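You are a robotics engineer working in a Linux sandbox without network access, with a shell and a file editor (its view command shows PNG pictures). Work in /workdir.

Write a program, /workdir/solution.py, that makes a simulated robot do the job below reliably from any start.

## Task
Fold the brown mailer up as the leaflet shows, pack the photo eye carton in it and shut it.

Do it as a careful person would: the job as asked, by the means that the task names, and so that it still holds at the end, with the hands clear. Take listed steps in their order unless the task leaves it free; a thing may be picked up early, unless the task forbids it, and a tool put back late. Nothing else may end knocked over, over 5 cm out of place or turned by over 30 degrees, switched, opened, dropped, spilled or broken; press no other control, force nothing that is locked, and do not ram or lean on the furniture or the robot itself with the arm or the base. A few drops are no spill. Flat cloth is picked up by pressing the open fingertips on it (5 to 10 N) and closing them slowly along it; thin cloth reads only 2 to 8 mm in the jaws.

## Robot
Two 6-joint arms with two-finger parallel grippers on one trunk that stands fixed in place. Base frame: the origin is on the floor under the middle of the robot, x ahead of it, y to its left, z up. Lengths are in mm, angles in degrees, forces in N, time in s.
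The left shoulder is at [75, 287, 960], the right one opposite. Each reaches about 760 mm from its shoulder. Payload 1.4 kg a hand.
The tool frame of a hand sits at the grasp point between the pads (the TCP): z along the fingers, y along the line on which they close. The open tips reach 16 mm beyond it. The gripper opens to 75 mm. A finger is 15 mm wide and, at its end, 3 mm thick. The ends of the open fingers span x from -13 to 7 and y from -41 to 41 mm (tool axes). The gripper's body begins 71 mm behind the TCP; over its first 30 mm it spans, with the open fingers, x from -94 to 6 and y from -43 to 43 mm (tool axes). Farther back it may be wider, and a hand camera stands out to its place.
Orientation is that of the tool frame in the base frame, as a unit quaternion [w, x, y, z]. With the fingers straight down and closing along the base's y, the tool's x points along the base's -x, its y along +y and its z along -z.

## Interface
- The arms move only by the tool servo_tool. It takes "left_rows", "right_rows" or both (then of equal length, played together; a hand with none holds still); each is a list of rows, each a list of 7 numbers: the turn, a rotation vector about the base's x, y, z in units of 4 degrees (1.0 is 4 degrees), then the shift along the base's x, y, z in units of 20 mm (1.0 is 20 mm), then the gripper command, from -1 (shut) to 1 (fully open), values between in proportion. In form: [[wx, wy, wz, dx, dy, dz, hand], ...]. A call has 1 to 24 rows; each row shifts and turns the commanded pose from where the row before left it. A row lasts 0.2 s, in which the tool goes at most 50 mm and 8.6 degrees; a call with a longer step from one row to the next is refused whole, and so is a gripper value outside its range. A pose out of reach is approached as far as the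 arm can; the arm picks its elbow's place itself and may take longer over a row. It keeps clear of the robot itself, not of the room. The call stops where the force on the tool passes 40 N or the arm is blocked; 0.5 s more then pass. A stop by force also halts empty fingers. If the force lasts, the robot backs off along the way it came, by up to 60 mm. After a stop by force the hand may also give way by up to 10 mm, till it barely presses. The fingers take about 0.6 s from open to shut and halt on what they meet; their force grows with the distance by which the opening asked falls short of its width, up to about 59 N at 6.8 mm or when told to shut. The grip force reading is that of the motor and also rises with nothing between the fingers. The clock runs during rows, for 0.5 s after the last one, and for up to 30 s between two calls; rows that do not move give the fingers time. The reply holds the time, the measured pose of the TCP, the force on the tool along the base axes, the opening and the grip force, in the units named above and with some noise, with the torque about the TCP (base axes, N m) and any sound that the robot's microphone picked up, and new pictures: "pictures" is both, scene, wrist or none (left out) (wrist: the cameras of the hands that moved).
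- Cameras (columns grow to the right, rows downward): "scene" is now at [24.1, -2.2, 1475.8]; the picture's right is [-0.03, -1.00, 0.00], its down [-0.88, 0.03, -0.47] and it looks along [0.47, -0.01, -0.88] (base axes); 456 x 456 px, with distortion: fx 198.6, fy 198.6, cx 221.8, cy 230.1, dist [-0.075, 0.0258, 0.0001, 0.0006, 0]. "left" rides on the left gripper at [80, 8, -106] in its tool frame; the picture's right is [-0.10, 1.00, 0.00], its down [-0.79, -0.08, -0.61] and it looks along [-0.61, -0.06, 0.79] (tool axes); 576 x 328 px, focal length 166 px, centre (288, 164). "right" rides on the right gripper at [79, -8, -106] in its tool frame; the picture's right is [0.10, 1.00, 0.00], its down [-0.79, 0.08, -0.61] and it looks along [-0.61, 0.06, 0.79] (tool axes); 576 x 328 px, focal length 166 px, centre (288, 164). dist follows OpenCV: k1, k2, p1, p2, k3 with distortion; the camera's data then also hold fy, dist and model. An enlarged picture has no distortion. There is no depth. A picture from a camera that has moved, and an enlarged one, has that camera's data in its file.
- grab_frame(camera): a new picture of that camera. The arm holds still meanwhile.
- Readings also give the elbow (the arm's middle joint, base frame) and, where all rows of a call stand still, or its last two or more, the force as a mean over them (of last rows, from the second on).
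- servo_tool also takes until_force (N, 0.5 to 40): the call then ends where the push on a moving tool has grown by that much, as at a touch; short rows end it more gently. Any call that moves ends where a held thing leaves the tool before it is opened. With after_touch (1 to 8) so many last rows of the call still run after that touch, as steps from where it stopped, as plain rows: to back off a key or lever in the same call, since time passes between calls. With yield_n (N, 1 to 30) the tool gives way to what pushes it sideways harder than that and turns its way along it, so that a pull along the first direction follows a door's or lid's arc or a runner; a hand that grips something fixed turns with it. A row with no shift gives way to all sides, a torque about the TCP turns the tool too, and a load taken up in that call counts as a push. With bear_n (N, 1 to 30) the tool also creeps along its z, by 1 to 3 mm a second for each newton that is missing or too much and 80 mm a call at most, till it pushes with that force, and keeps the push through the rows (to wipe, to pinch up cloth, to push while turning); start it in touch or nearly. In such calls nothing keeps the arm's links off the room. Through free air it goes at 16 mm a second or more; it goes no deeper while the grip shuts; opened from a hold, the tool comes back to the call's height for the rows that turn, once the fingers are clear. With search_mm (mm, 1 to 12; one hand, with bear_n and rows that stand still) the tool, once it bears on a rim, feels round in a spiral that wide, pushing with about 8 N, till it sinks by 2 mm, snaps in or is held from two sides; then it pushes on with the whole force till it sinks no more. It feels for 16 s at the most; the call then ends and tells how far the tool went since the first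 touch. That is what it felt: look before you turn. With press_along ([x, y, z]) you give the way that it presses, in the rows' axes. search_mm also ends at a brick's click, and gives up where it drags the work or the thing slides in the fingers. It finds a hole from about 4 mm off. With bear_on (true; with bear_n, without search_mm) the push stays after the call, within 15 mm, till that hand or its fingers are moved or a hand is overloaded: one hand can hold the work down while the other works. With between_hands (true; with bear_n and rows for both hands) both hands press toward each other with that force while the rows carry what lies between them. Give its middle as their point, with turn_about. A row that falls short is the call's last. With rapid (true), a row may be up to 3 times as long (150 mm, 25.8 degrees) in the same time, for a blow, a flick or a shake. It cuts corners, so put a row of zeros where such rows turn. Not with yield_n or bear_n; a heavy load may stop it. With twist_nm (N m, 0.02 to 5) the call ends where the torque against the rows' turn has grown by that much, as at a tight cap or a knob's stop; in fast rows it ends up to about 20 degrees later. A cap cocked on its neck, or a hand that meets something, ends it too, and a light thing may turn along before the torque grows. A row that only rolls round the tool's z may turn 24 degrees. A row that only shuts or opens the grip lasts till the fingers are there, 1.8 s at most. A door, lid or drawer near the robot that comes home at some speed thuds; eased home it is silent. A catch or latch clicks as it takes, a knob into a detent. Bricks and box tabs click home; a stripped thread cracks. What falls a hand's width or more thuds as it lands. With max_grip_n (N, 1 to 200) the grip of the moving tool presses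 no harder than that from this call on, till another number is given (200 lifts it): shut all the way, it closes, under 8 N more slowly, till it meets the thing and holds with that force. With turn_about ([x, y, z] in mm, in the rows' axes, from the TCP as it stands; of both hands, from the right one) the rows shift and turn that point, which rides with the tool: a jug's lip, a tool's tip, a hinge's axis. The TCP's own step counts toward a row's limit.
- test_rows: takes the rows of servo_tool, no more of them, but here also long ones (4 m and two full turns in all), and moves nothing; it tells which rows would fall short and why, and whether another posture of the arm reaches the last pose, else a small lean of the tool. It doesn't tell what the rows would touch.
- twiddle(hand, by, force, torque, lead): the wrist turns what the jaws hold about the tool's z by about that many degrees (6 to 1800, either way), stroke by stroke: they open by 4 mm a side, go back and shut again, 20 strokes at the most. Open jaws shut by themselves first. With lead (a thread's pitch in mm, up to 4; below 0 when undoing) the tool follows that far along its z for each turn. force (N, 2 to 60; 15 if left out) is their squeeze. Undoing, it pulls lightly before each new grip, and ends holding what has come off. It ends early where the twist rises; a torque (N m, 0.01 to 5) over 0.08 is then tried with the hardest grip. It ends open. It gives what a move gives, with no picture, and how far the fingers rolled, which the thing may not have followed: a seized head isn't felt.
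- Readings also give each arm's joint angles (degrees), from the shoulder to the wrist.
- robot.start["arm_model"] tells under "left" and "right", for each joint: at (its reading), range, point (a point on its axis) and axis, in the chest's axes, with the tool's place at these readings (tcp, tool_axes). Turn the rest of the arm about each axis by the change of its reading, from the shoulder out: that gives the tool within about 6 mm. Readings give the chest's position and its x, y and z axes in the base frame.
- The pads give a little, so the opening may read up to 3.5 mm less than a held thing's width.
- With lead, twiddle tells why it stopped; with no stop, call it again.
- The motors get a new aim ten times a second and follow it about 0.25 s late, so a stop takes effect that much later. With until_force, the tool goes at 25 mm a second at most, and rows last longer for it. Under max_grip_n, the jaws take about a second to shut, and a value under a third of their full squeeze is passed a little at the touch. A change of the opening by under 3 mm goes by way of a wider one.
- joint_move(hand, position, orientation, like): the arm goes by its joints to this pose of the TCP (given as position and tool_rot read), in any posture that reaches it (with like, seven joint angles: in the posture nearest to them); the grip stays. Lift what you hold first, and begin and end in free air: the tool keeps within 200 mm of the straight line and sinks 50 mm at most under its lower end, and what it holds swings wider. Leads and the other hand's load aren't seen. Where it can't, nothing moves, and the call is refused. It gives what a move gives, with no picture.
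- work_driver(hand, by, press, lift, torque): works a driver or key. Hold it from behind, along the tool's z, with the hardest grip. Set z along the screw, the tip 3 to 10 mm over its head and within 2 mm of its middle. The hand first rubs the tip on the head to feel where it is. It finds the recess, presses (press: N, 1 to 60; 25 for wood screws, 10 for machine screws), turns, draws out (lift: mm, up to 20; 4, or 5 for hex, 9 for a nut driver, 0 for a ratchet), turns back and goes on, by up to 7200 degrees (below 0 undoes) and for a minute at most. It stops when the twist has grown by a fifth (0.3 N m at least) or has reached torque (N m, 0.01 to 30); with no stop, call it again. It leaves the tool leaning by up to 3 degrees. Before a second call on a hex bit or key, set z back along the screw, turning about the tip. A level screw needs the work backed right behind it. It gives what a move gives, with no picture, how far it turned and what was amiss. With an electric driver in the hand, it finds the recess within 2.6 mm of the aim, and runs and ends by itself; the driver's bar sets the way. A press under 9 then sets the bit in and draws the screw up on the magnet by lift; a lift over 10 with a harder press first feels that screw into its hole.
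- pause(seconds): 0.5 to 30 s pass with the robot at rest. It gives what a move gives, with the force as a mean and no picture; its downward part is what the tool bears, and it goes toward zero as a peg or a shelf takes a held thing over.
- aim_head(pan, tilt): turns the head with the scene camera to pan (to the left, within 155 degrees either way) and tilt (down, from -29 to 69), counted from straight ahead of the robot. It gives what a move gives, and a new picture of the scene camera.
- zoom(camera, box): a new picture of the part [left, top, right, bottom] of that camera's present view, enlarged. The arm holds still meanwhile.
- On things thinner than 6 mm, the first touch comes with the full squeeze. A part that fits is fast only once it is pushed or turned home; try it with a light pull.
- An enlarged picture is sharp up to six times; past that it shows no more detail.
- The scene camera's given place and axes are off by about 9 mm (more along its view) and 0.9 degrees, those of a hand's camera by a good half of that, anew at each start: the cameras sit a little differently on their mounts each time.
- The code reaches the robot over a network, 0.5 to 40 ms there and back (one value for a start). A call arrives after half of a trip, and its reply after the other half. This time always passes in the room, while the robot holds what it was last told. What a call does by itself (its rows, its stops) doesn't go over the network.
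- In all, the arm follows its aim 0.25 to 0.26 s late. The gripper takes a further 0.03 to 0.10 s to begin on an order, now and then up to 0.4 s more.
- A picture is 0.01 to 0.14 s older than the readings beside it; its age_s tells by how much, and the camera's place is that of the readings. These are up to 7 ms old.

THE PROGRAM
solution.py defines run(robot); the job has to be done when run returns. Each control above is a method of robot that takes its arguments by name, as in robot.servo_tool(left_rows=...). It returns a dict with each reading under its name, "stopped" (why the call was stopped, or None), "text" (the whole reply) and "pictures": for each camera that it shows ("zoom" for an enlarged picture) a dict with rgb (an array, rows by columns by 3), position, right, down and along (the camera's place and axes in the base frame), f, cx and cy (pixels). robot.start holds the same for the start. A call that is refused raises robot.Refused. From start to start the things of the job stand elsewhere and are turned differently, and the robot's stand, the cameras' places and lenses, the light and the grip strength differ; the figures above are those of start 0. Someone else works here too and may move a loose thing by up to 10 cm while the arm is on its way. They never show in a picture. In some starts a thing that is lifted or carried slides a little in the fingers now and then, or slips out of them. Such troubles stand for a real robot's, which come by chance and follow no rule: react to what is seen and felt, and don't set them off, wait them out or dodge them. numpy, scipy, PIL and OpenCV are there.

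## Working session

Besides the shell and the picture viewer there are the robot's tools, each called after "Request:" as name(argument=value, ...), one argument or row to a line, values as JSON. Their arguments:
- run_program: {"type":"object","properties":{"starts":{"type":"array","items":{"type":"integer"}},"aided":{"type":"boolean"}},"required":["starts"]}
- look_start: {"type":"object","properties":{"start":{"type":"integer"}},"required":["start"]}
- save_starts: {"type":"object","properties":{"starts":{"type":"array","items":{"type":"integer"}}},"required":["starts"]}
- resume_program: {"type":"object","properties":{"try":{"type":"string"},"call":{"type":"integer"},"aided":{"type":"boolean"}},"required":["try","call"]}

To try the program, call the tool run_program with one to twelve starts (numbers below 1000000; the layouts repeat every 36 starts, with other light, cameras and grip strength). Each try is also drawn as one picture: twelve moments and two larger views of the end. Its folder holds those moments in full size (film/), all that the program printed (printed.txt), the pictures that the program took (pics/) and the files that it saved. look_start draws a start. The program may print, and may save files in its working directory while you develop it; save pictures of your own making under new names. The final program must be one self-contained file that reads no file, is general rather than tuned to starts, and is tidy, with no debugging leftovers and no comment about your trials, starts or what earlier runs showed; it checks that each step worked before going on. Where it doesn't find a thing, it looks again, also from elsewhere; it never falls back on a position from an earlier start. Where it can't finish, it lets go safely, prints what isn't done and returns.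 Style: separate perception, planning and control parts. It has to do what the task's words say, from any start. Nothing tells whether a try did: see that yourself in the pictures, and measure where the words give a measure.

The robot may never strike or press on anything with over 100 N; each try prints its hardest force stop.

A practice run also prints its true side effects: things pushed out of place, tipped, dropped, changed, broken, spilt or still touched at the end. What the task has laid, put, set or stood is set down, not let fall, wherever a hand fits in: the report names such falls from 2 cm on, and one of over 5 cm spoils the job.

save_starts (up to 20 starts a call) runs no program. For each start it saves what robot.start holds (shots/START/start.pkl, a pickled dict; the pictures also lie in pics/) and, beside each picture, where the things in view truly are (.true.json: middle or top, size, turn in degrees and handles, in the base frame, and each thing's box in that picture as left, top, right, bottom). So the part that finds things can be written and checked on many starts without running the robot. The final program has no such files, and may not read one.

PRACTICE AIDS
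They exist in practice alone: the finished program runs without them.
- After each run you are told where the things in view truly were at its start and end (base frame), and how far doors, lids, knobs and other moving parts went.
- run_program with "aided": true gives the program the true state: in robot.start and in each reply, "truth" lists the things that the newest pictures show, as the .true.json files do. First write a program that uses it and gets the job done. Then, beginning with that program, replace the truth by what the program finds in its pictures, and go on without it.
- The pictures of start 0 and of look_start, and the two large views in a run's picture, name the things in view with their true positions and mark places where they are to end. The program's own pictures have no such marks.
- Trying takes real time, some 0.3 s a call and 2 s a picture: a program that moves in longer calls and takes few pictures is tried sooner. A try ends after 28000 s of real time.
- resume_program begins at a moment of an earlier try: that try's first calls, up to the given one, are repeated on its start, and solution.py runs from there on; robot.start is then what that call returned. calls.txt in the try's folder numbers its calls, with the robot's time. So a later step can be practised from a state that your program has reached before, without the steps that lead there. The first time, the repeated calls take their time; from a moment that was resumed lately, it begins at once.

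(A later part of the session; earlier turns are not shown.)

```bash
cd /workdir; cat src/d_see.py src/e_plan.py src/f_ctl.py
```

```text
# -------------------------------------------------------------------------------- perception

class View:
    """A picture together with the best known pose of its camera."""

    def __init__(self, picture):
        self.rgb = picture['rgb']
        self.position = np.array(picture['position'], float)
        self.rot = axes(picture['along'], np.array(picture['right'], float))
        self.focal = vec(picture['f'], picture.get('fy') or picture['f'])
        self.centre = vec(picture['cx'], picture['cy']) - 0.5
        self.dist = picture.get('dist')
        self.colours()

    def colours(self):
        """Balance the colours on the grey of the table, then mark card and gripper."""
        smooth = cv2.GaussianBlur(self.rgb.astype(np.float32), (0, 0), 0.7)
        light = smooth.mean(2)
        warmth = (smooth[..., 0] + 8) / (smooth[..., 2] + 8)
        bright = light > 0.6 * np.percentile(light, 97)
        coolest = np.percentile(warmth[bright], 8)
        grey = np.median(smooth[bright & (warmth < 1.12 * coolest) & (warmth > 0.95 * coolest)], 0)
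        self.tint = smooth / grey
        red, green, blue = self.tint.transpose(2, 0, 1)
        self.light, self.chroma = self.tint.mean(2), red - blue
        self.strength = self.chroma / (red + 0.05)
        self.hue = (green - blue) / np.maximum(self.chroma, 1e-3)
        self.brown = ((self.strength > 0.15) & (self.strength < 0.72) & (self.hue > 0.25) & (self.hue < 0.95)
                      & (self.light > 0.22))
        dark = ((self.light < 0.56) & (self.strength < 0.15)).astype(np.uint8)
        self.dark = cv2.morphologyEx(dark, cv2.MORPH_OPEN, np.ones((5, 5), np.uint8)) > 0

    def nudge(self, change):
        self.position = self.position + change[:3]
        self.rot = from_rotvec(change[3:]) @ self.rot

    def depth(self, points):
        return (points - self.position) @ self.rot[:, 2]

    def pixels(self, points, change=None):
        position, rot = self.position, self.rot
        if change is not None:
            position, rot = position + change[:3], from_rotvec(change[3:]) @ rot
        seen = (np.asarray(points, float) - position) @ rot
        flat = seen[..., :2] / np.maximum(seen[..., 2:], 1.0)
        if self.dist is not None:
            r2 = np.minimum((flat**2).sum(-1, keepdims=True), 4.0)
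            flat = flat * (1 + self.dist[0] * r2 + self.dist[1] * r2**2)
        return self.centre + self.focal * flat

    def inside(self, pixels, border=3):
        return ((pixels >= border) & (pixels < vec(*self.light.shape[::-1]) - 1 - border)).all(-1)


def sample(image, pixels):
    grid = np.asarray(pixels, np.float32).reshape(len(pixels), -1, 2)
    values = cv2.remap(image.astype(np.float32), grid, None, cv2.INTER_LINEAR, borderMode=cv2.BORDER_REPLICATE)
    return values.reshape(pixels.shape[:-1] + image.shape[2:])


def peak(response, steps, reach):
    """Offset and height of the best response in each row, favouring the near ones."""
    best = np.argmax(response * (1 - 0.5 * (steps / reach) ** 2), 1).clip(1, len(steps) - 2)
    before, at, after = (response[np.arange(len(best)), best + k] for k in (-1, 0, 1))
    fine = np.clip(0.5 * (before - after) / np.minimum(before - 2 * at + after, -1e-6), -1, 1)
    return steps[best] + (steps[1] - steps[0]) * fine, at


def match_outline(view, points, outward, change, reach):
    """Where the card ends along the normal of each outline point of the flat blank."""
    pixels = view.pixels(points, change)
    along = unit(view.pixels(points + 0.5 * np.cross(EZ, outward), change) - pixels)
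    normal = view.pixels(points + 0.5 * outward, change) - pixels
    normal = unit(normal - along * (normal * along).sum(1, keepdims=True))
    steps = np.arange(-reach - 1, reach + 1.01, 0.5)
    line = pixels[:, None] + steps[:, None] * normal[:, None]
    chroma = sample(view.chroma, line)
    drop, steps, line = chroma[:, :-4] - chroma[:, 4:], steps[2:-2], line[:, 2:-2]
    drop[sample(view.dark, line + 3 * normal[:, None]) > 0.1] = 0
    drop[sample(view.brown, line - 2 * normal[:, None]) < 0.5] = 0
    offset, height = peak(drop, steps, reach)
    found = (view.depth(points) > 30) & view.inside(pixels) & (height > 0.05) & (sample(view.dark, pixels) < 0.5)
    return (pixels + offset[:, None] * normal)[found], normal[found], found


def robust_step(misfit, values, centre, spread, scale, share):
    """One reweighted Gauss-Newton step; gives the new values and their information matrix."""
    residual = misfit(values)
    slope = np.array([(misfit(values + 0.01 * e) - residual) / 0.01 for e in np.eye(len(values))]).T
    weight = share / (1 + (residual / scale) ** 2) ** 2 / scale**2
    information = slope.T @ (weight[:, None] * slope) + np.diag(spread**-2.0)
    pull = slope.T @ (weight * residual) + (values - centre) / spread**2
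    return values - np.linalg.solve(information, pull), information


def locate_camera(view, place):
    """Correct a view's pose by the outline of the flat blank; gives its covariance, or None."""
    rim = RIM[RIM[:, 5] < 0]
    points = place.world(np.c_[rim[:, 1:3], np.full(len(rim), 2 * HALF)])
    outward = np.c_[rim[:, 3:5], np.zeros(len(rim))] @ place.rot.T
    change, spread = np.zeros(6), vec(15, 15, 15, 4, 4, 4)
    for reach in (30, 24, 16, 10, 6, 4, 2.5, 2, 2):
        targets, normals, found = match_outline(view, points, outward, change, reach)
        if found.sum() < 40:
            return None

        def misfit(values):
            return ((view.pixels(points[found], values) - targets) * normals).sum(1)

        for _ in range(3):
            change, information = robust_step(misfit, change, 0, spread, reach / 4, 0.25 if reach < 5 else 0.05)
    if (np.abs(misfit(change)) < 0.7).sum() < 110:
        return None
    view.nudge(change)
    return np.linalg.inv(information)


# ---------------------------------------------------------------------------------- planning

Goal = namedtuple('Goal', 'tip rot opening force', defaults=(None,) * 4)
STAND = 150.0


def card_grid(step=9.0):
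    """Rows of (panel, x, y) that cover the blank."""
    rows = [RIM[::2, :3]]
    for index, name in enumerate(NAMES):
        outline = np.array(PANELS[name].outline, np.float32)
        (x0, y0), (x1, y1) = outline.min(0), outline.max(0)
        rows.append([(index, x, y) for x in np.arange(x0 + 3.5, x1, step) for y in np.arange(y0 + 3.5, y1, step)
                     if cv2.pointPolygonTest(outline, (float(x), float(y)), False) > 0])
    return np.vstack(rows)


GRID = card_grid()


def card_points(angles, rows=GRID, lift=0.0):
    """Where these rows of (panel, x, y) lie in the mailer's frame."""
    poses = panel_poses(angles)
    rots, shifts = (np.array([poses[name][k] for name in NAMES]) for k in (0, 1))
    index = rows[:, 0].astype(int)
    return np.einsum('kij,kj->ki', rots[index], np.c_[rows[:, 1:3], np.full(len(rows), lift)]) + shifts[index]


def hand_gap(goal, points):
    """About how far each point is from the fingers, the gripper's body and the camera."""
    x, y, z = ((points - goal.tip) @ goal.rot).T
    depth, aside = -z, np.abs(y) - goal.opening / 2
    finger = np.max([-depth, depth - 90, x - 7, 0.71 * (-x - 8 - depth), -aside, 0.95 * (aside - 3 - 0.32 * depth)], 0)
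    body = np.max([85 - depth, depth - 190, x - 7, -x - 94, np.abs(y) - 48], 0)
    camera = np.max([np.abs(depth - 130) - 18, -x, x - 100, np.abs(y) - 22], 0)
    return np.min([finger, body, camera], 0)


def arm_balls(arm, goal):
    """The balls of an arm at a goal, and its margin to the joint limits and to the robot's stand."""
    q, margin = arm.readings(goal.tip, goal.rot)
    centres, radii = arm.spheres(q + arm.errors[:6])
    lead = q + arm.give(q, NO_FORCE if goal.force is None else goal.force)
    aimed = arm.spheres(lead)[0]
    room = np.maximum(aimed[:, 0] - STAND, aimed[:, 2] - 910) - radii
    return centres + arm.errors[12:15], radii, min(margin, (lead - Arm.LOW).min(), (Arm.HIGH - lead).min()), room.min()


def ball_gap(first, second):
    return (np.linalg.norm(first[0][:, None] - second[0], axis=2) - first[1][:, None] - second[1]).min()


# ----------------------------------------------------------------------------------- control

class Hands:
    """Moves the fingertips along true paths in spite of soft, sticky joints."""

    def __init__(self, robot):
        self.robot, self.reply = robot, robot.start
        self.arms, self.command, self.goal, self.bias = {}, {}, {}, {}
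        for hand in HANDS:
            points = robot.start['arm_model'][hand]['point']
            self.arms[hand] = Arm(hand, vec(*points[0][:2], points[1][2]) + robot.start['chest position'])
            self.restart(hand, self.opening(hand))

    def restart(self, hand, opening):
        """Take the present pose as the command, as the robot does at the start and after a stop."""
        self.command[hand] = *self.read_pose(hand), opening
        self.goal[hand] = Goal(*self.pose(hand), opening, NO_FORCE)
        self.bias[hand] = np.zeros(6)

    def read_pose(self, hand):
        w, x, y, z = self.reply[hand + '_tool_rot']
        rot = Rotation.from_quat([x, y, z, w]).as_matrix()
        return self.reply[hand + '_position'] + rot @ TIP, rot

    def joints(self, hand):
        """The joint readings, refined by the finer reading of the tip's place."""
        arm, q = self.arms[hand], np.delete(self.reply[hand + '_joint angles'], 2)
        levers = np.radians(arm.levers(q))
        return q + levers @ np.linalg.solve(levers.T @ levers + 4 * np.eye(3), self.read_pose(hand)[0] - arm.forward(q)[0])

    def lead(self, hand):
        return self.arms[hand].inverse(*self.command[hand][:2])[0] - self.joints(hand)

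    def pose(self, hand):
        return self.arms[hand].true_pose(self.joints(hand), self.lead(hand))

    def tip(self, hand):
        return self.pose(hand)[0]

    def opening(self, hand):
        return self.reply[hand + '_opening']

    def send(self, steps, **options):
        """Play lists of (joint command, opening), one list for each hand and all of one length."""
        aims = [{hand: (*self.arms[hand].forward(np.clip(q, Arm.LOW + 0.5, Arm.HIGH - 0.5)), opening)
                 for hand, (q, opening) in zip(steps, step)} for step in zip(*steps.values())]
        while aims:
            aims = self.subdivide(aims)
            batch, aims = aims[:24], aims[24:]
            last, rows = dict(self.command), {hand + '_rows': [] for hand in batch[0]}
            for aim in batch:
                for hand in batch[0]:
                    rows[hand + '_rows'].append(self.row(last[hand], aim.get(hand, last[hand])))
                last.update(aim)
            self.reply = self.robot.servo_tool(**rows, pictures='none', **options)
            self.command = last
            slip = re.search(r'row (\d+).*left the tool', self.reply['stopped'] or '')
            if slip:
                # The stop has dropped both commands, so take them up again where they were.
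                done = int(slip.group(1)) - 1
                aims = [{**last, **batch[done]}] + batch[done + 1:] + aims
                self.command = {hand: (*self.read_pose(hand), aims[0][hand][2]) for hand in HANDS}
            elif self.reply['stopped'] or 'would meet' in self.reply['text']:
                for hand in HANDS:
                    self.restart(hand, self.command[hand][2])
                return False
        return True

    def subdivide(self, aims):
        """The same way in steps that are short enough for a row."""
        last, way = dict(self.command), []
        for aim in aims:
            count = max(self.pieces(last[hand], end, 44.01, 8.01) for hand, end in aim.items())
            for s in np.arange(1, count + 1) / count:
                way.append({hand: (last[hand][0] + (tip - last[hand][0]) * s, blend(last[hand][1], rot, s),
                                   last[hand][2] + (opening - last[hand][2]) * s)
                            for hand, (tip, rot, opening) in aim.items()})
            last.update(aim)
        return way

    @staticmethod
    def pieces(start, end, length, angle):
        return int(np.ceil(max(np.linalg.norm(end[0] - start[0]) / length,
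                               np.linalg.norm(to_rotvec(end[1] @ start[1].T)) / angle, 1)))

    @staticmethod
    def row(start, end):
        shift = end[0] - end[1] @ TIP - start[0] + start[1] @ TIP
        return [*map(float, to_rotvec(end[1] @ start[1].T) / 4), *map(float, shift / 20),
                float(np.clip(end[2] / 37.5 - 1, -1, 1))]

    def follow(self, paths, speed=20, spin=6, bias=0.0, **options):
        """Run through lists of goals; the command leads each joint by its friction and its load."""
        steps = {hand: [] for hand in paths}
        last = {hand: self.arms[hand].readings(*self.pose(hand))[0] for hand in paths}
        for index in range(max(map(len, paths.values()))):
            ends = {hand: Goal(*(old if new is None else new
                                 for old, new in zip(self.goal[hand], path[min(index, len(path) - 1)])))
                    for hand, path in paths.items()}
            count = max(max(self.pieces(self.goal[hand], end, speed, spin),
                            int(np.linalg.norm((end.force - self.goal[hand].force)[:3]) / 4))
                        for hand, end in ends.items())
            for hand, end in ends.items():
                arm, start = self.arms[hand], self.goal[hand]
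                for s in np.arange(1, count + 1) / count:
                    q, _ = arm.readings(start.tip + (end.tip - start.tip) * s, blend(start.rot, end.rot, s))
                    force = start.force + (end.force - start.force) * s
                    lead = (arm.friction(q, force) + Arm.PLAY) * np.tanh((q - last[hand]) / 0.12)
                    lead += arm.give(q, force) + bias
                    steps[hand].append((q + lead, start.opening + (end.opening - start.opening) * s))
                    last[hand] = q
                self.goal[hand], self.bias[hand] = end, bias + np.zeros(6)
        return self.send(steps, **options)

    def move(self, hand, *goals, **options):
        return self.follow({hand: goals}, **options)

    def track(self, hand, *goals, step=4, reach=28):
        """Go through goals in short steps, leading the command by what the card has held back so far."""
        arm = self.arms[hand]
        for end in goals:
            start = self.goal[hand]
            count = max(self.pieces(start, end, step, step), int(abs(end.opening - start.opening) / 6))
            for s in np.arange(1, count + 1) / count:
                goal = Goal(start.tip + (end.tip - start.tip) * s, blend(start.rot, end.rot, s),
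                            *(a + (b - a) * s for a, b in zip(start[2:], end[2:])))
                if not self.move(hand, goal, bias=self.bias[hand]):
                    return False
                q = arm.readings(goal.tip, goal.rot)[0]
                bias = self.bias[hand] + 0.7 * (q - arm.readings(*self.pose(hand))[0])
                self.bias[hand] = bias * min(1, reach / np.linalg.norm(np.radians(bias) @ arm.levers(q)),
                                             0.25 * reach / np.abs(bias).max())
        return True

    def settle(self, hand, tolerance=1.2, tries=4):
        """In free air, work off the error that the joints' friction has left."""
        arm, goal = self.arms[hand], self.goal[hand]
        for attempt in range(tries + 1):
            tip, rot = self.pose(hand)
            error = np.linalg.norm(goal.tip - tip)
            if error < tolerance or attempt == tries:
                return error
            q = self.joints(hand)
            missing = arm.readings(goal.tip, goal.rot)[0] - arm.readings(tip, rot)[0]
            load, friction = arm.give(q, goal.force), arm.friction(q, goal.force)
            lead, way = self.lead(hand) - load, np.sign(missing)
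            start = np.where(lead * way > 0.6 * friction, np.minimum(lead * way, 1.5 * friction), 0.85 * friction)
            lead = np.where(np.abs(missing) > 0.08, missing + way * start, 0.5 * lead)
            self.send({hand: [(q + lead + load, goal.opening)]})

    def hand_view(self, hand):
        """A picture of the hand's camera, and the camera's nominal pose on the tool."""
        view = View(self.robot.grab_frame(camera=hand)['pictures'][hand])
        tip, rot = self.read_pose(hand)
        mount = (view.position - tip) @ rot, rot.T @ view.rot
        view.position, view.rot = self.arms[hand].camera_pose(self.joints(hand), self.lead(hand), mount)
        return view, mount
```

```bash
cd /workdir; cat dev/lab.py
```

```text
import sys,pickle,glob,os,time,builtins
import sol
from sol import *
np.set_printoptions(precision=1,suppress=True,linewidth=200)
_f=[]
def print(*a,**k):
    if not _f: _f.append(open('log.txt','w') if os.getcwd()!='/workdir' else sys.stdout)
    builtins.print(*a,**k,file=_f[0],flush=True)
sol.print=print
TN={'left outer wall':'left outer','left wall top':'left top','left inner wall':'left inner','right outer wall':'right outer','right wall top':'right top','right inner wall':'right inner','front wall':'front','back wall':'back','lid':'lid','tuck flap':'flap','left lid wing':'left wing','right lid wing':'right wing','left front ear':'left front ear','right front ear':'right front ear','left back ear':'left back ear','right back ear':'right back ear'}
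AB=dict(zip(TN.values(),'Lo Lt Li Ro Rt Ri F B lid flap Lw Rw LF RF LB RB'.split()))
def truth(r): return {t['name']:t for t in r.get('truth',[])}
def tangles(r):
    T=truth(r); return {a:T['brown mailer '+k]['now'] for k,a in TN.items() if 'brown mailer '+k in T}
def tplace(r):
    T=truth(r); m=T.get('brown mailer')
    if m is None: return None
    A=[(0,0)];B=[m['centre'][:2]]
    for k,v in(('left outer wall',(-93,0)),('right outer wall',(93,0)),('front wall',(0,-56.5)),('back wall',(0,56.5))):
        t=T.get('brown mailer '+k)
        if t: A.append(v);B.append(t['pivot'][:2])
    A=np.array(A,float);B=np.array(B,float); a=A-A.mean(0);b=B-B.mean(0)
    y=np.radians(m['yaw']); s=(a[:,0]*b[:,1]-a[:,1]*b[:,0]).sum()+4000*np.sin(y); c=(a*b).sum()+4000*np.cos(y)
    yaw=np.degrees(np.arctan2(s,c)); return Place(*(B.mean(0)-turn(EZ,yaw)[:2,:2]@A.mean(0)),yaw)
def extra(r): return [l for l in r['text'].split('\n') if not l.startswith(('left_','right_','chest','head','time','left joints','right joints','stops so far'))]
def fa(a): return ' '.join(f'{AB[k]}={v:.0f}' for k,v in a.items() if abs(v)>1.5)
class Rob:
    """counts calls"""
    def __init__(s,robot,n=0): s._r=robot; s.n=n; s.start=robot.start; s.Refused=robot.Refused; s.last=robot.start
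    def __getattr__(s,k):
        f=getattr(s._r,k)
        def g(**a):
            r=f(**a); s.n+=1; s.last=r
            if k=='servo_tool':
                e=extra(r)
                with open('kin.txt','a') as fk:
                    for h in HANDS: fk.write(' '.join(map(str,[SIGN[h],*r[h+'_joint angles'],*r[h+'_position'],*r[h+'_tool_rot'],*r['chest position'],*np.ravel(r['chest axes'])]))+'\n')
                if r['stopped'] or e: print(f'   #{s.n} !',*[x[:75] for x in e or [r['stopped']]])
            return r
        return g
def W(f=(0,0,0),m=(0,0,0),arm=(0,0,0)):
    f=np.array(f,float); return f if len(f)==6 else np.r_[f,np.array(m,float)+np.cross(arm,f)]
_follow=Hands.follow
def follow(s,paths,**k):
    for h in HANDS: s.goal[h]=s.goal[h]._replace(force=W(s.goal[h].force))
    return _follow(s,{h:[g if g.force is None else g._replace(force=W(g.force)) for g in p] for h,p in paths.items()},**k)
Hands.follow=follow
class Lab:
    def __init__(s,robot,run=None,n=0):
        s.rob=Rob(robot,n); s.angles={}; s.data={}
        if run is None:
            s.H=Hands(s.rob); s.M=tplace(robot.start); s.scene=View(robot.start['pictures']['scene'])
        else:
            d,s.M,s.scene,s.angles,s.data=pickle.load(open(glob.glob(f'/workdir/runs/{run}*/state{n}.pkl')[0],'rb'))
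            s.H=Hands.__new__(Hands); s.H.__dict__.update(d); s.H.robot=s.rob; s.H.__dict__.setdefault('bias',{h:np.zeros(6) for h in HANDS})
        old=Arm.readings
        def readings(a,tip,rot):
            q,m=old(a,tip,rot)
            if m<0 and s.rob.n!=s.warned: s.warned=s.rob.n; print('   IK!',a.sign,s.M.local(tip),q,f'{m:.1f}')
            return q,m
        s.warned=-1; Arm.readings=readings
    def save(s):
        d=dict(s.H.__dict__); d.pop('robot'); pickle.dump((d,s.M,s.scene,s.angles,s.data),open(f'state{s.rob.n}.pkl','wb')); print('== saved',s.rob.n)
    def take(s,r,move):
        s.angles.update(tangles(r)); P=tplace(r)
        if P is not None:
            s.P=P; s.tilt=truth(r)['brown mailer'].get('tilt')
            if move: s.M=P
        return P
    def zoom(s,p=(0,0,40),size=330,move=False):
        P=s.M.world(p); u,v=s.scene.pixels(P); h=size/2*s.scene.focal[0]/s.scene.depth(P)
        r=s.rob.zoom(camera='scene',box=[int(u-h),int(v-h),int(u+h),int(v+h)]); s.take(r,move); return r
    def st(s,h,tag='',cam=None,finger=0,move=False):
        H=s.H; t=''
        if cam:
            r=s.zoom(move=move) if cam=='z' else s.rob.grab_frame(camera=h if cam=='w' else cam); P=s.take(r,move)
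            t=fa(s.angles)+(f' | dM {s.M.local(P.origin)[:2]} {wrap(P.yaw-s.M.yaw):.1f} t{s.tilt}' if P else '')
        p,R=H.pose(h); g=H.goal[h]
        print(f'#{s.rob.n}',tag,h[0],s.M.local(p+finger*R[:,1]*H.opening(h)/2),'e',(p-g.tip)@s.M.rot,f'{np.linalg.norm(to_rotvec(R@g.rot.T)):.0f}d o{H.opening(h):.0f} gap{s.gap():.0f} F',(np.array(H.reply[h+'_ft_force'])@s.M.rot).round(),t)
    def hold(s,h,p,b,x,F=(0,0,-20),o=0,up=30):
        H=s.H; H.move(h,s.G((p[0],p[1],up),b,x,o,(0,0,0)),speed=25); H.settle(h,2); H.move(h,s.G((p[0],p[1],3)),speed=8)
        f=H.arms[h].bearable(H.goal[h],W(s.M.rot@vec(*F))); H.move(h,Goal(force=f)); s.st(h,f'hold {f[:3]@s.M.rot}')
    def lift(s,h,dz=35):
        H=s.H; H.move(h,Goal(force=NO_FORCE),Goal(H.goal[h].tip+EZ*dz))
    def gap(s): return ball_gap(*[arm_balls(s.H.arms[h],Goal(*s.H.pose(h))) for h in HANDS])
    def G(s,p=None,back=None,x=None,o=None,F=None,finger=0):
        R=None if back is None else s.M.rot@axes(-vec(*back),vec(*x))
        tip=None if p is None else s.M.world(p)
        if finger: tip=tip-finger*R[:,1]*o/2
        return Goal(tip,R,o,None if F is None else s.M.rot@vec(*F))
    def calibrate(s):
        H=s.H; R0=axes(-EZ,-EX); park={'left':vec(230,480,930),'right':vec(250,-450,930)}
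        H.follow({h:[Goal(park[h],R0,0)] for h in HANDS},speed=35)
        for h in HANDS:
            a=H.arms[h]; c=s.M.world((0,20,0)); rad=unit((c-a.shoulder)*[1,1,0]); tan=np.cross(EZ,rad); r0=(c-a.shoulder)@rad
            for out,side,roll,dr,dt,z in((30,0,0,0,0,120),(12,25,70,-40,-50,70),(45,0,85,30,60,70),(12,-25,-70,-40,50,70),(45,0,-85,30,-60,70),(10,0,0,-30,0,50)):
                R=axes(-EZ+rad*np.tan(np.radians(out))+tan*np.tan(np.radians(side)),-rad)@turn(EZ,roll)
                p=c+rad*(np.clip(r0+dr,330,460 if out<20 else 560)-r0)+tan*dt+EZ*z
                H.move(h,Goal(p,R),speed=35,spin=7); H.move(h,Goal())
                v,mount=H.hand_view(h); C=locate_camera(v,s.M)
                if C is None: print('cal fail'); continue
                W=np.linalg.inv(np.linalg.cholesky(C+np.diag(vec(.5,.5,.4,.09,.09,.08)**2)))
                chi=a.learn(Sighting(H.joints(h),H.lead(h),mount,v.position,v.rot,W))
            print(h,a.errors,f'{chi:.1f}')
            H.move(h,Goal(p+EZ*100),Goal(park[h],R0),speed=35)

class Off:
    """offline checks"""
    G=Lab.G
    def __init__(s,x=342,y=111,yaw=-88.5):
        s.M=Place(x,y,yaw); s.arms={h:Arm(h,(60,-300*SIGN[h],960)) for h in HANDS}
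        for a in s.arms.values(): a.errors=a.errors*0
    def chk(s,gl,gr,angles=None,skip=()):
        B=[arm_balls(s.arms[h],g) if g else None for h,g in zip(HANDS,(gl,gr))]; t=''
        for h,g,b in zip(HANDS,(gl,gr),B):
            if g is None: continue
            u=(b[0]-vec(534,293,730))@turn(EZ,-39); lf=np.maximum(-u[:,1]*.81+u[:,2]*.59,np.abs(u[:,0])-210)-b[1]
            t+=f'{h[0]}: lim{b[2]:4.0f} stand{b[3]:4.0f} leaf{lf.min():4.0f} '
            if angles is not None:
                keep=np.array([NAMES[int(i)] not in skip for i in GRID[:,0]]); P=s.M.world(card_points(angles))[keep]; d=hand_gap(g,P); far=np.linalg.norm(P-g.tip,axis=1)>12; d[~far]=99
                t+=f'card{d.min():4.0f} {NAMES[int(GRID[keep][d.argmin(),0])]:15s}'
        if gl and gr: t+=f' gap{ball_gap(*B):4.0f}'
        return t

def _drag(s,T,pts):
    H=s.H; M0=s.M; R={}
    for h in HANDS:
        rad=unit((M0.world(pts[h])-H.arms[h].shoulder)*[1,1,0]); R[h]=axes(-EZ+rad*.17,-SIGN[h]*EY)
    H.follow({h:[Goal(M0.world(pts[h])+EZ*150,R[h],0),Goal(M0.world(pts[h])+EZ*20)] for h in HANDS},speed=35)
    H.follow({h:[Goal(M0.world(pts[h])),Goal(force=-7*EZ)] for h in HANDS},speed=8)
    way=[Place(*(M0.values()+(T.values()-M0.values())*u)) for u in np.linspace(0,1,5)]
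    H.follow({h:[Goal(P.world(pts[h]),force=-7*EZ+6*unit(T.world(pts[h])-M0.world(pts[h]))) for P in way] for h in HANDS},speed=8)
    s.M=T
    H.follow({h:[Goal(force=NO_FORCE),Goal(H.tip(h)+EZ*60)] for h in HANDS},speed=15)
    s.st('left','dragged','z',move=True); print(s.M.values())
Lab.drag=_drag
def _flick(s,h,edge,d,x,N=16,o0=64,o1=56,r0=-1.8,r1=28,name=None):
    H=s.H; d=vec(*d,0); P=vec(*edge,3)-d*71
    def g(r,o,dz=0,F=0):
        u=cos(r)*d+sin(r)*EZ; return s.G(P+d*max(0,69-o)+u*o/2+EZ*dz,cos(r)*EZ-sin(r)*d,x,o,(0,0,-F))
    H.move(h,g(r0,75,70),g(r0,75,12),speed=35); H.settle(h,1.2); H.move(h,g(r0,75),g(r0,75,0,N),speed=5)
    H.move(h,g(r0,o0,0,N),Goal(),Goal()); s.st(h,f'shut g{H.reply[h+"_grasp_force"]}')
    H.move(h,*[g(r0+(r1-r0)*u**1.5,o0+(o1-o0)*u,0,N) for u in np.linspace(0,1,16)[1:]]); s.st(h,f'rolled g{H.reply[h+"_grasp_force"]}','w')
    H.move(h,g(r1,o1,0,8)._replace(opening=o1+8),Goal(force=NO_FORCE),g(r1,75,15),g(0,75,60)); s.st(h,'flicked','w',move=True)
Lab.flick=_flick
def elastic(a): return min(a,0.4*a+7.2)
def fsign(back,x,d): return 1 if axes(-vec(*back),vec(*x))[:,1]@vec(*d)>0 else -1

def frame(M,angles,name,roll=0,about=93):
    """world pose of a panel's flat coordinates; roll>0 lifts the side away from X=about"""
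    rot,sh=panel_poses(angles)[name]; T=turn(EY,roll*np.sign(about)); c=vec(about,0,0)
    return M.rot@T@rot, M.world(c+T@(sh-c))
def pinch(fr,name,spot,lean,xs,o=0,F=None):
    """tip at spot; back = outward turned by lean toward 'along' (=outward x EZ); tool x = xs*along"""
    rot,sh=fr; out=vec(*PANELS[name].outward,0); al=np.cross(EZ,out)
    back=out*cos(lean)+al*sin(lean)
    return Goal(sh+rot@vec(*spot,0),rot@axes(-back,(al*cos(lean)-out*sin(lean))*xs),o,F)
def _chk(s,tag=''):
    H=s.H; B=[arm_balls(H.arms[h],H.goal[h]._replace(force=W(H.goal[h].force))) for h in HANDS]
    return ' '.join(f'{h[0]}:lim{b[2]:.0f},st{b[3]:.0f}' for h,b in zip(HANDS,B))
Lab.chk=_chk
def wristF(L,h):
    """lateral force from the leads of joints 4,5 (friction not removed)"""
    H=L.H; q=H.joints(h); A=H.arms[h]; tau=np.radians(H.lead(h))*A.STIFFNESS*1000; R=H.pose(h)[1]
    return np.linalg.solve((A.levers(q)[3:5]@R)[:,:2],tau[3:5])@R[:,:2].T@L.M.rot
def tilted(M,roll=0,h=0,about=62):
    """world rot,shift of the mailer frame: front hinge lifted by h at X=about, far edge on table"""
    T=turn(EY,roll)@turn(EX,-np.degrees(h/321)); c=vec(about,-56.5,0)
    return M.rot@T, M.world(c+EZ*h-T@c)
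def fr2(base,angles,name):
    rot,sh=panel_poses(angles)[name]; return base[0]@rot, base[1]+base[0]@sh
def seen(L,names):
    T=truth(L.rob.last); return ' '.join(f"{AB[TN[k]]}{L.M.local(T['brown mailer '+k]['centre'])}" for k in names if 'brown mailer '+k in T)
def family(name):
    out=[name]
    for n in NAMES:
        if PANELS[n].parent in out: out.append(n)
    return out
FINE=np.vstack([RIM[:,:3],GRID])
def push(M,angles,name,spot,R,F=0,o=0,clear=0,group=None,fs=0):
    """finger behind the outer face of a panel, just touching it"""
    rot,sh=frame(M,angles,name); n=rot[:,2]; tip=sh+rot@vec(*spot,-1.5)-fs*R[:,1]*o/2
    rows=FINE[np.isin(FINE[:,0],[NAMES.index(k) for k in (group or family(name))])]
    P=M.world(card_points(angles,rows,-1.5))
    face=np.array([tip+R@vec(x,fs*o/2+y,0) for x in(-8,7) for y in ((-3,3) if not fs else (0,3*fs))])
    tip=tip-n*((face-sh)@n+1.5).max()
    for k in range(60):
        if hand_gap(Goal(tip,R,o),P).min()>=-.3: break
        tip=tip-n
    return Goal(tip-n*clear,R,o,n*F)
def hand_pts(o=0):
    P=[]
    for d in (0,10,20,30,45,60,75,87):
        for x in np.linspace(7,-8-d,2+int(d//12)):
            for s in (-1,1): P.append((x,s*(o/2+3+.32*d),-d))
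    for d in (87,110,135,160):
        for x in np.linspace(7,-94,7):
            for y in np.linspace(-48,48,7):
                if d==87 or abs(y)>47 or x>6 or x<-93: P.append((x,y,-d))
    for x in (25,45,65): P.append((x,0,-140))
    P+=[(x,y,z) for x in(70,100) for y in(-5,22) for z in(-112,-145)]+[(x,y,z) for x in(70,100) for y in(-22,) for z in(-112,-145)]
    return np.array(P,float)
def ear_path(M,side,wall,a,tilt=45,r=22,o=60,tw=0):
    """straddle path; u outward from ear hinge, v inward of wall"""
    rot,sh=frame(M,{wall:a},wall); s=SIGN[side]; t=PANELS[wall].outward[1]
    U,V,Rr=rot@vec(s,0,0),rot[:,2],rot@vec(0,t,0); O=sh+rot@vec(90*s,56.5*t,0)
    R=axes(-(U*sin(tilt)+Rr*cos(tilt)),Rr-U)
    R=turn(Rr,tw)@R
    def g(u,v1,o=o,r=r): return Goal(O+U*u+V*(v1-o/2)+Rr*r,R,o,NO_FORCE)
    return g
def ori(M,az,el,roll):
    """back vector: azimuth az from -X toward +Y, elevation el; roll 0: tool x toward -Y, roll -90: toward +X"""
    b=vec(-cos(el)*cos(az),cos(el)*sin(az),sin(el)); t=turn(EZ,-az)@vec(0,-1,0)
    return M.rot@axes(-b,t)@turn(EZ,roll+az)
def lean(M,bx,by,head):
    """tool whose back leans by bx, by degrees toward +X, +Y; tool x heads to angle head in the mailer frame"""
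    b=unit(vec(np.tan(np.radians(bx)),np.tan(np.radians(by)),1))
    return M.rot@from_rotvec(unit(np.cross(EZ,b))*np.degrees(np.arccos(b[2])))@axes(-EZ,vec(cos(head),sin(head),0))
EARWAY=[(44,-14),(40,12),(22,32),(-5,38),(-28,26),(-38,9)]
def ear_at(M,side,wall,a,u,v,R,r=20):
    rot,sh=frame(M,{wall:a},wall); s=SIGN[side]; t=PANELS[wall].outward[1]
    return Goal(sh+rot@vec((90+u)*s,(56.5+r)*t,v),R,0,NO_FORCE)
def resync(L,h):
    H=L.H; t,R,o=H.command[h]; x,y,z,w=Rotation.from_matrix(R).as_quat(); a=H.read_pose(h)[0]; q=H.arms[h].inverse(t,R)[0]
    H.reply=H.robot.joint_move(hand=h,position=list(map(float,t-R@TIP)),orientation=[float(v) for v in(w,x,y,z)],like=[float(v) for v in np.insert(q,2,0)])
    print('resync',h,(H.read_pose(h)[0]-a)@L.M.rot,H.lead(h),extra(H.reply))
def grip(M,angles,name,spot,ang,xs,o=0,F=NO_FORCE,base=None):
    """back vector lies in the panel, turned by ang from its outward direction toward +z x outward"""
    return pinch(frame(M,angles,name) if base is None else fr2(base,angles,name),name,spot,ang,xs,o,F)
class Side:
    """goals written for the right hand, mirrored for the left"""
    def __init__(s,M,hand): s.M=M; s.flip=vec(SIGN[hand],1,1)
    def world(s,tip,rot,o,F=(0,0,0)):
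        return Goal(s.M.world(s.flip*tip),s.M.rot@(s.flip[:,None]*rot*vec(1,s.flip[0],1)),o,W(s.M.rot@(s.flip*vec(*F))))
    def at(s,p,ln,o=0,F=(0,0,0)): return s.world(vec(*p),lean(ID,*ln),o,F)
    def on(s,name,angles,spot,ln,o=0,F=(0,0,0)):
        rot,sh=panel_poses(angles)[name]; return s.world(sh+rot@vec(*spot),lean(ID,*ln),o,F)
    def grip(s,name,angles,spot,ang,xs,o=0,F=(0,0,0)):
        g=pinch(panel_poses(angles)[name],name,spot,ang,xs); return s.world(g.tip,g.rot,o,F)
ID=Place(0,0,0)
Lab.dry=False
Lab.expect=lambda s,*a,**k: None

class Tagged(np.ndarray):
    def __array_finalize__(s,o): s.angles=None
    def __reduce__(s): return np.asarray(s).__reduce__()
def tag(g,angles):
    t=np.array(g.tip).view(Tagged); t.angles=dict(angles); return g._replace(tip=t)
```

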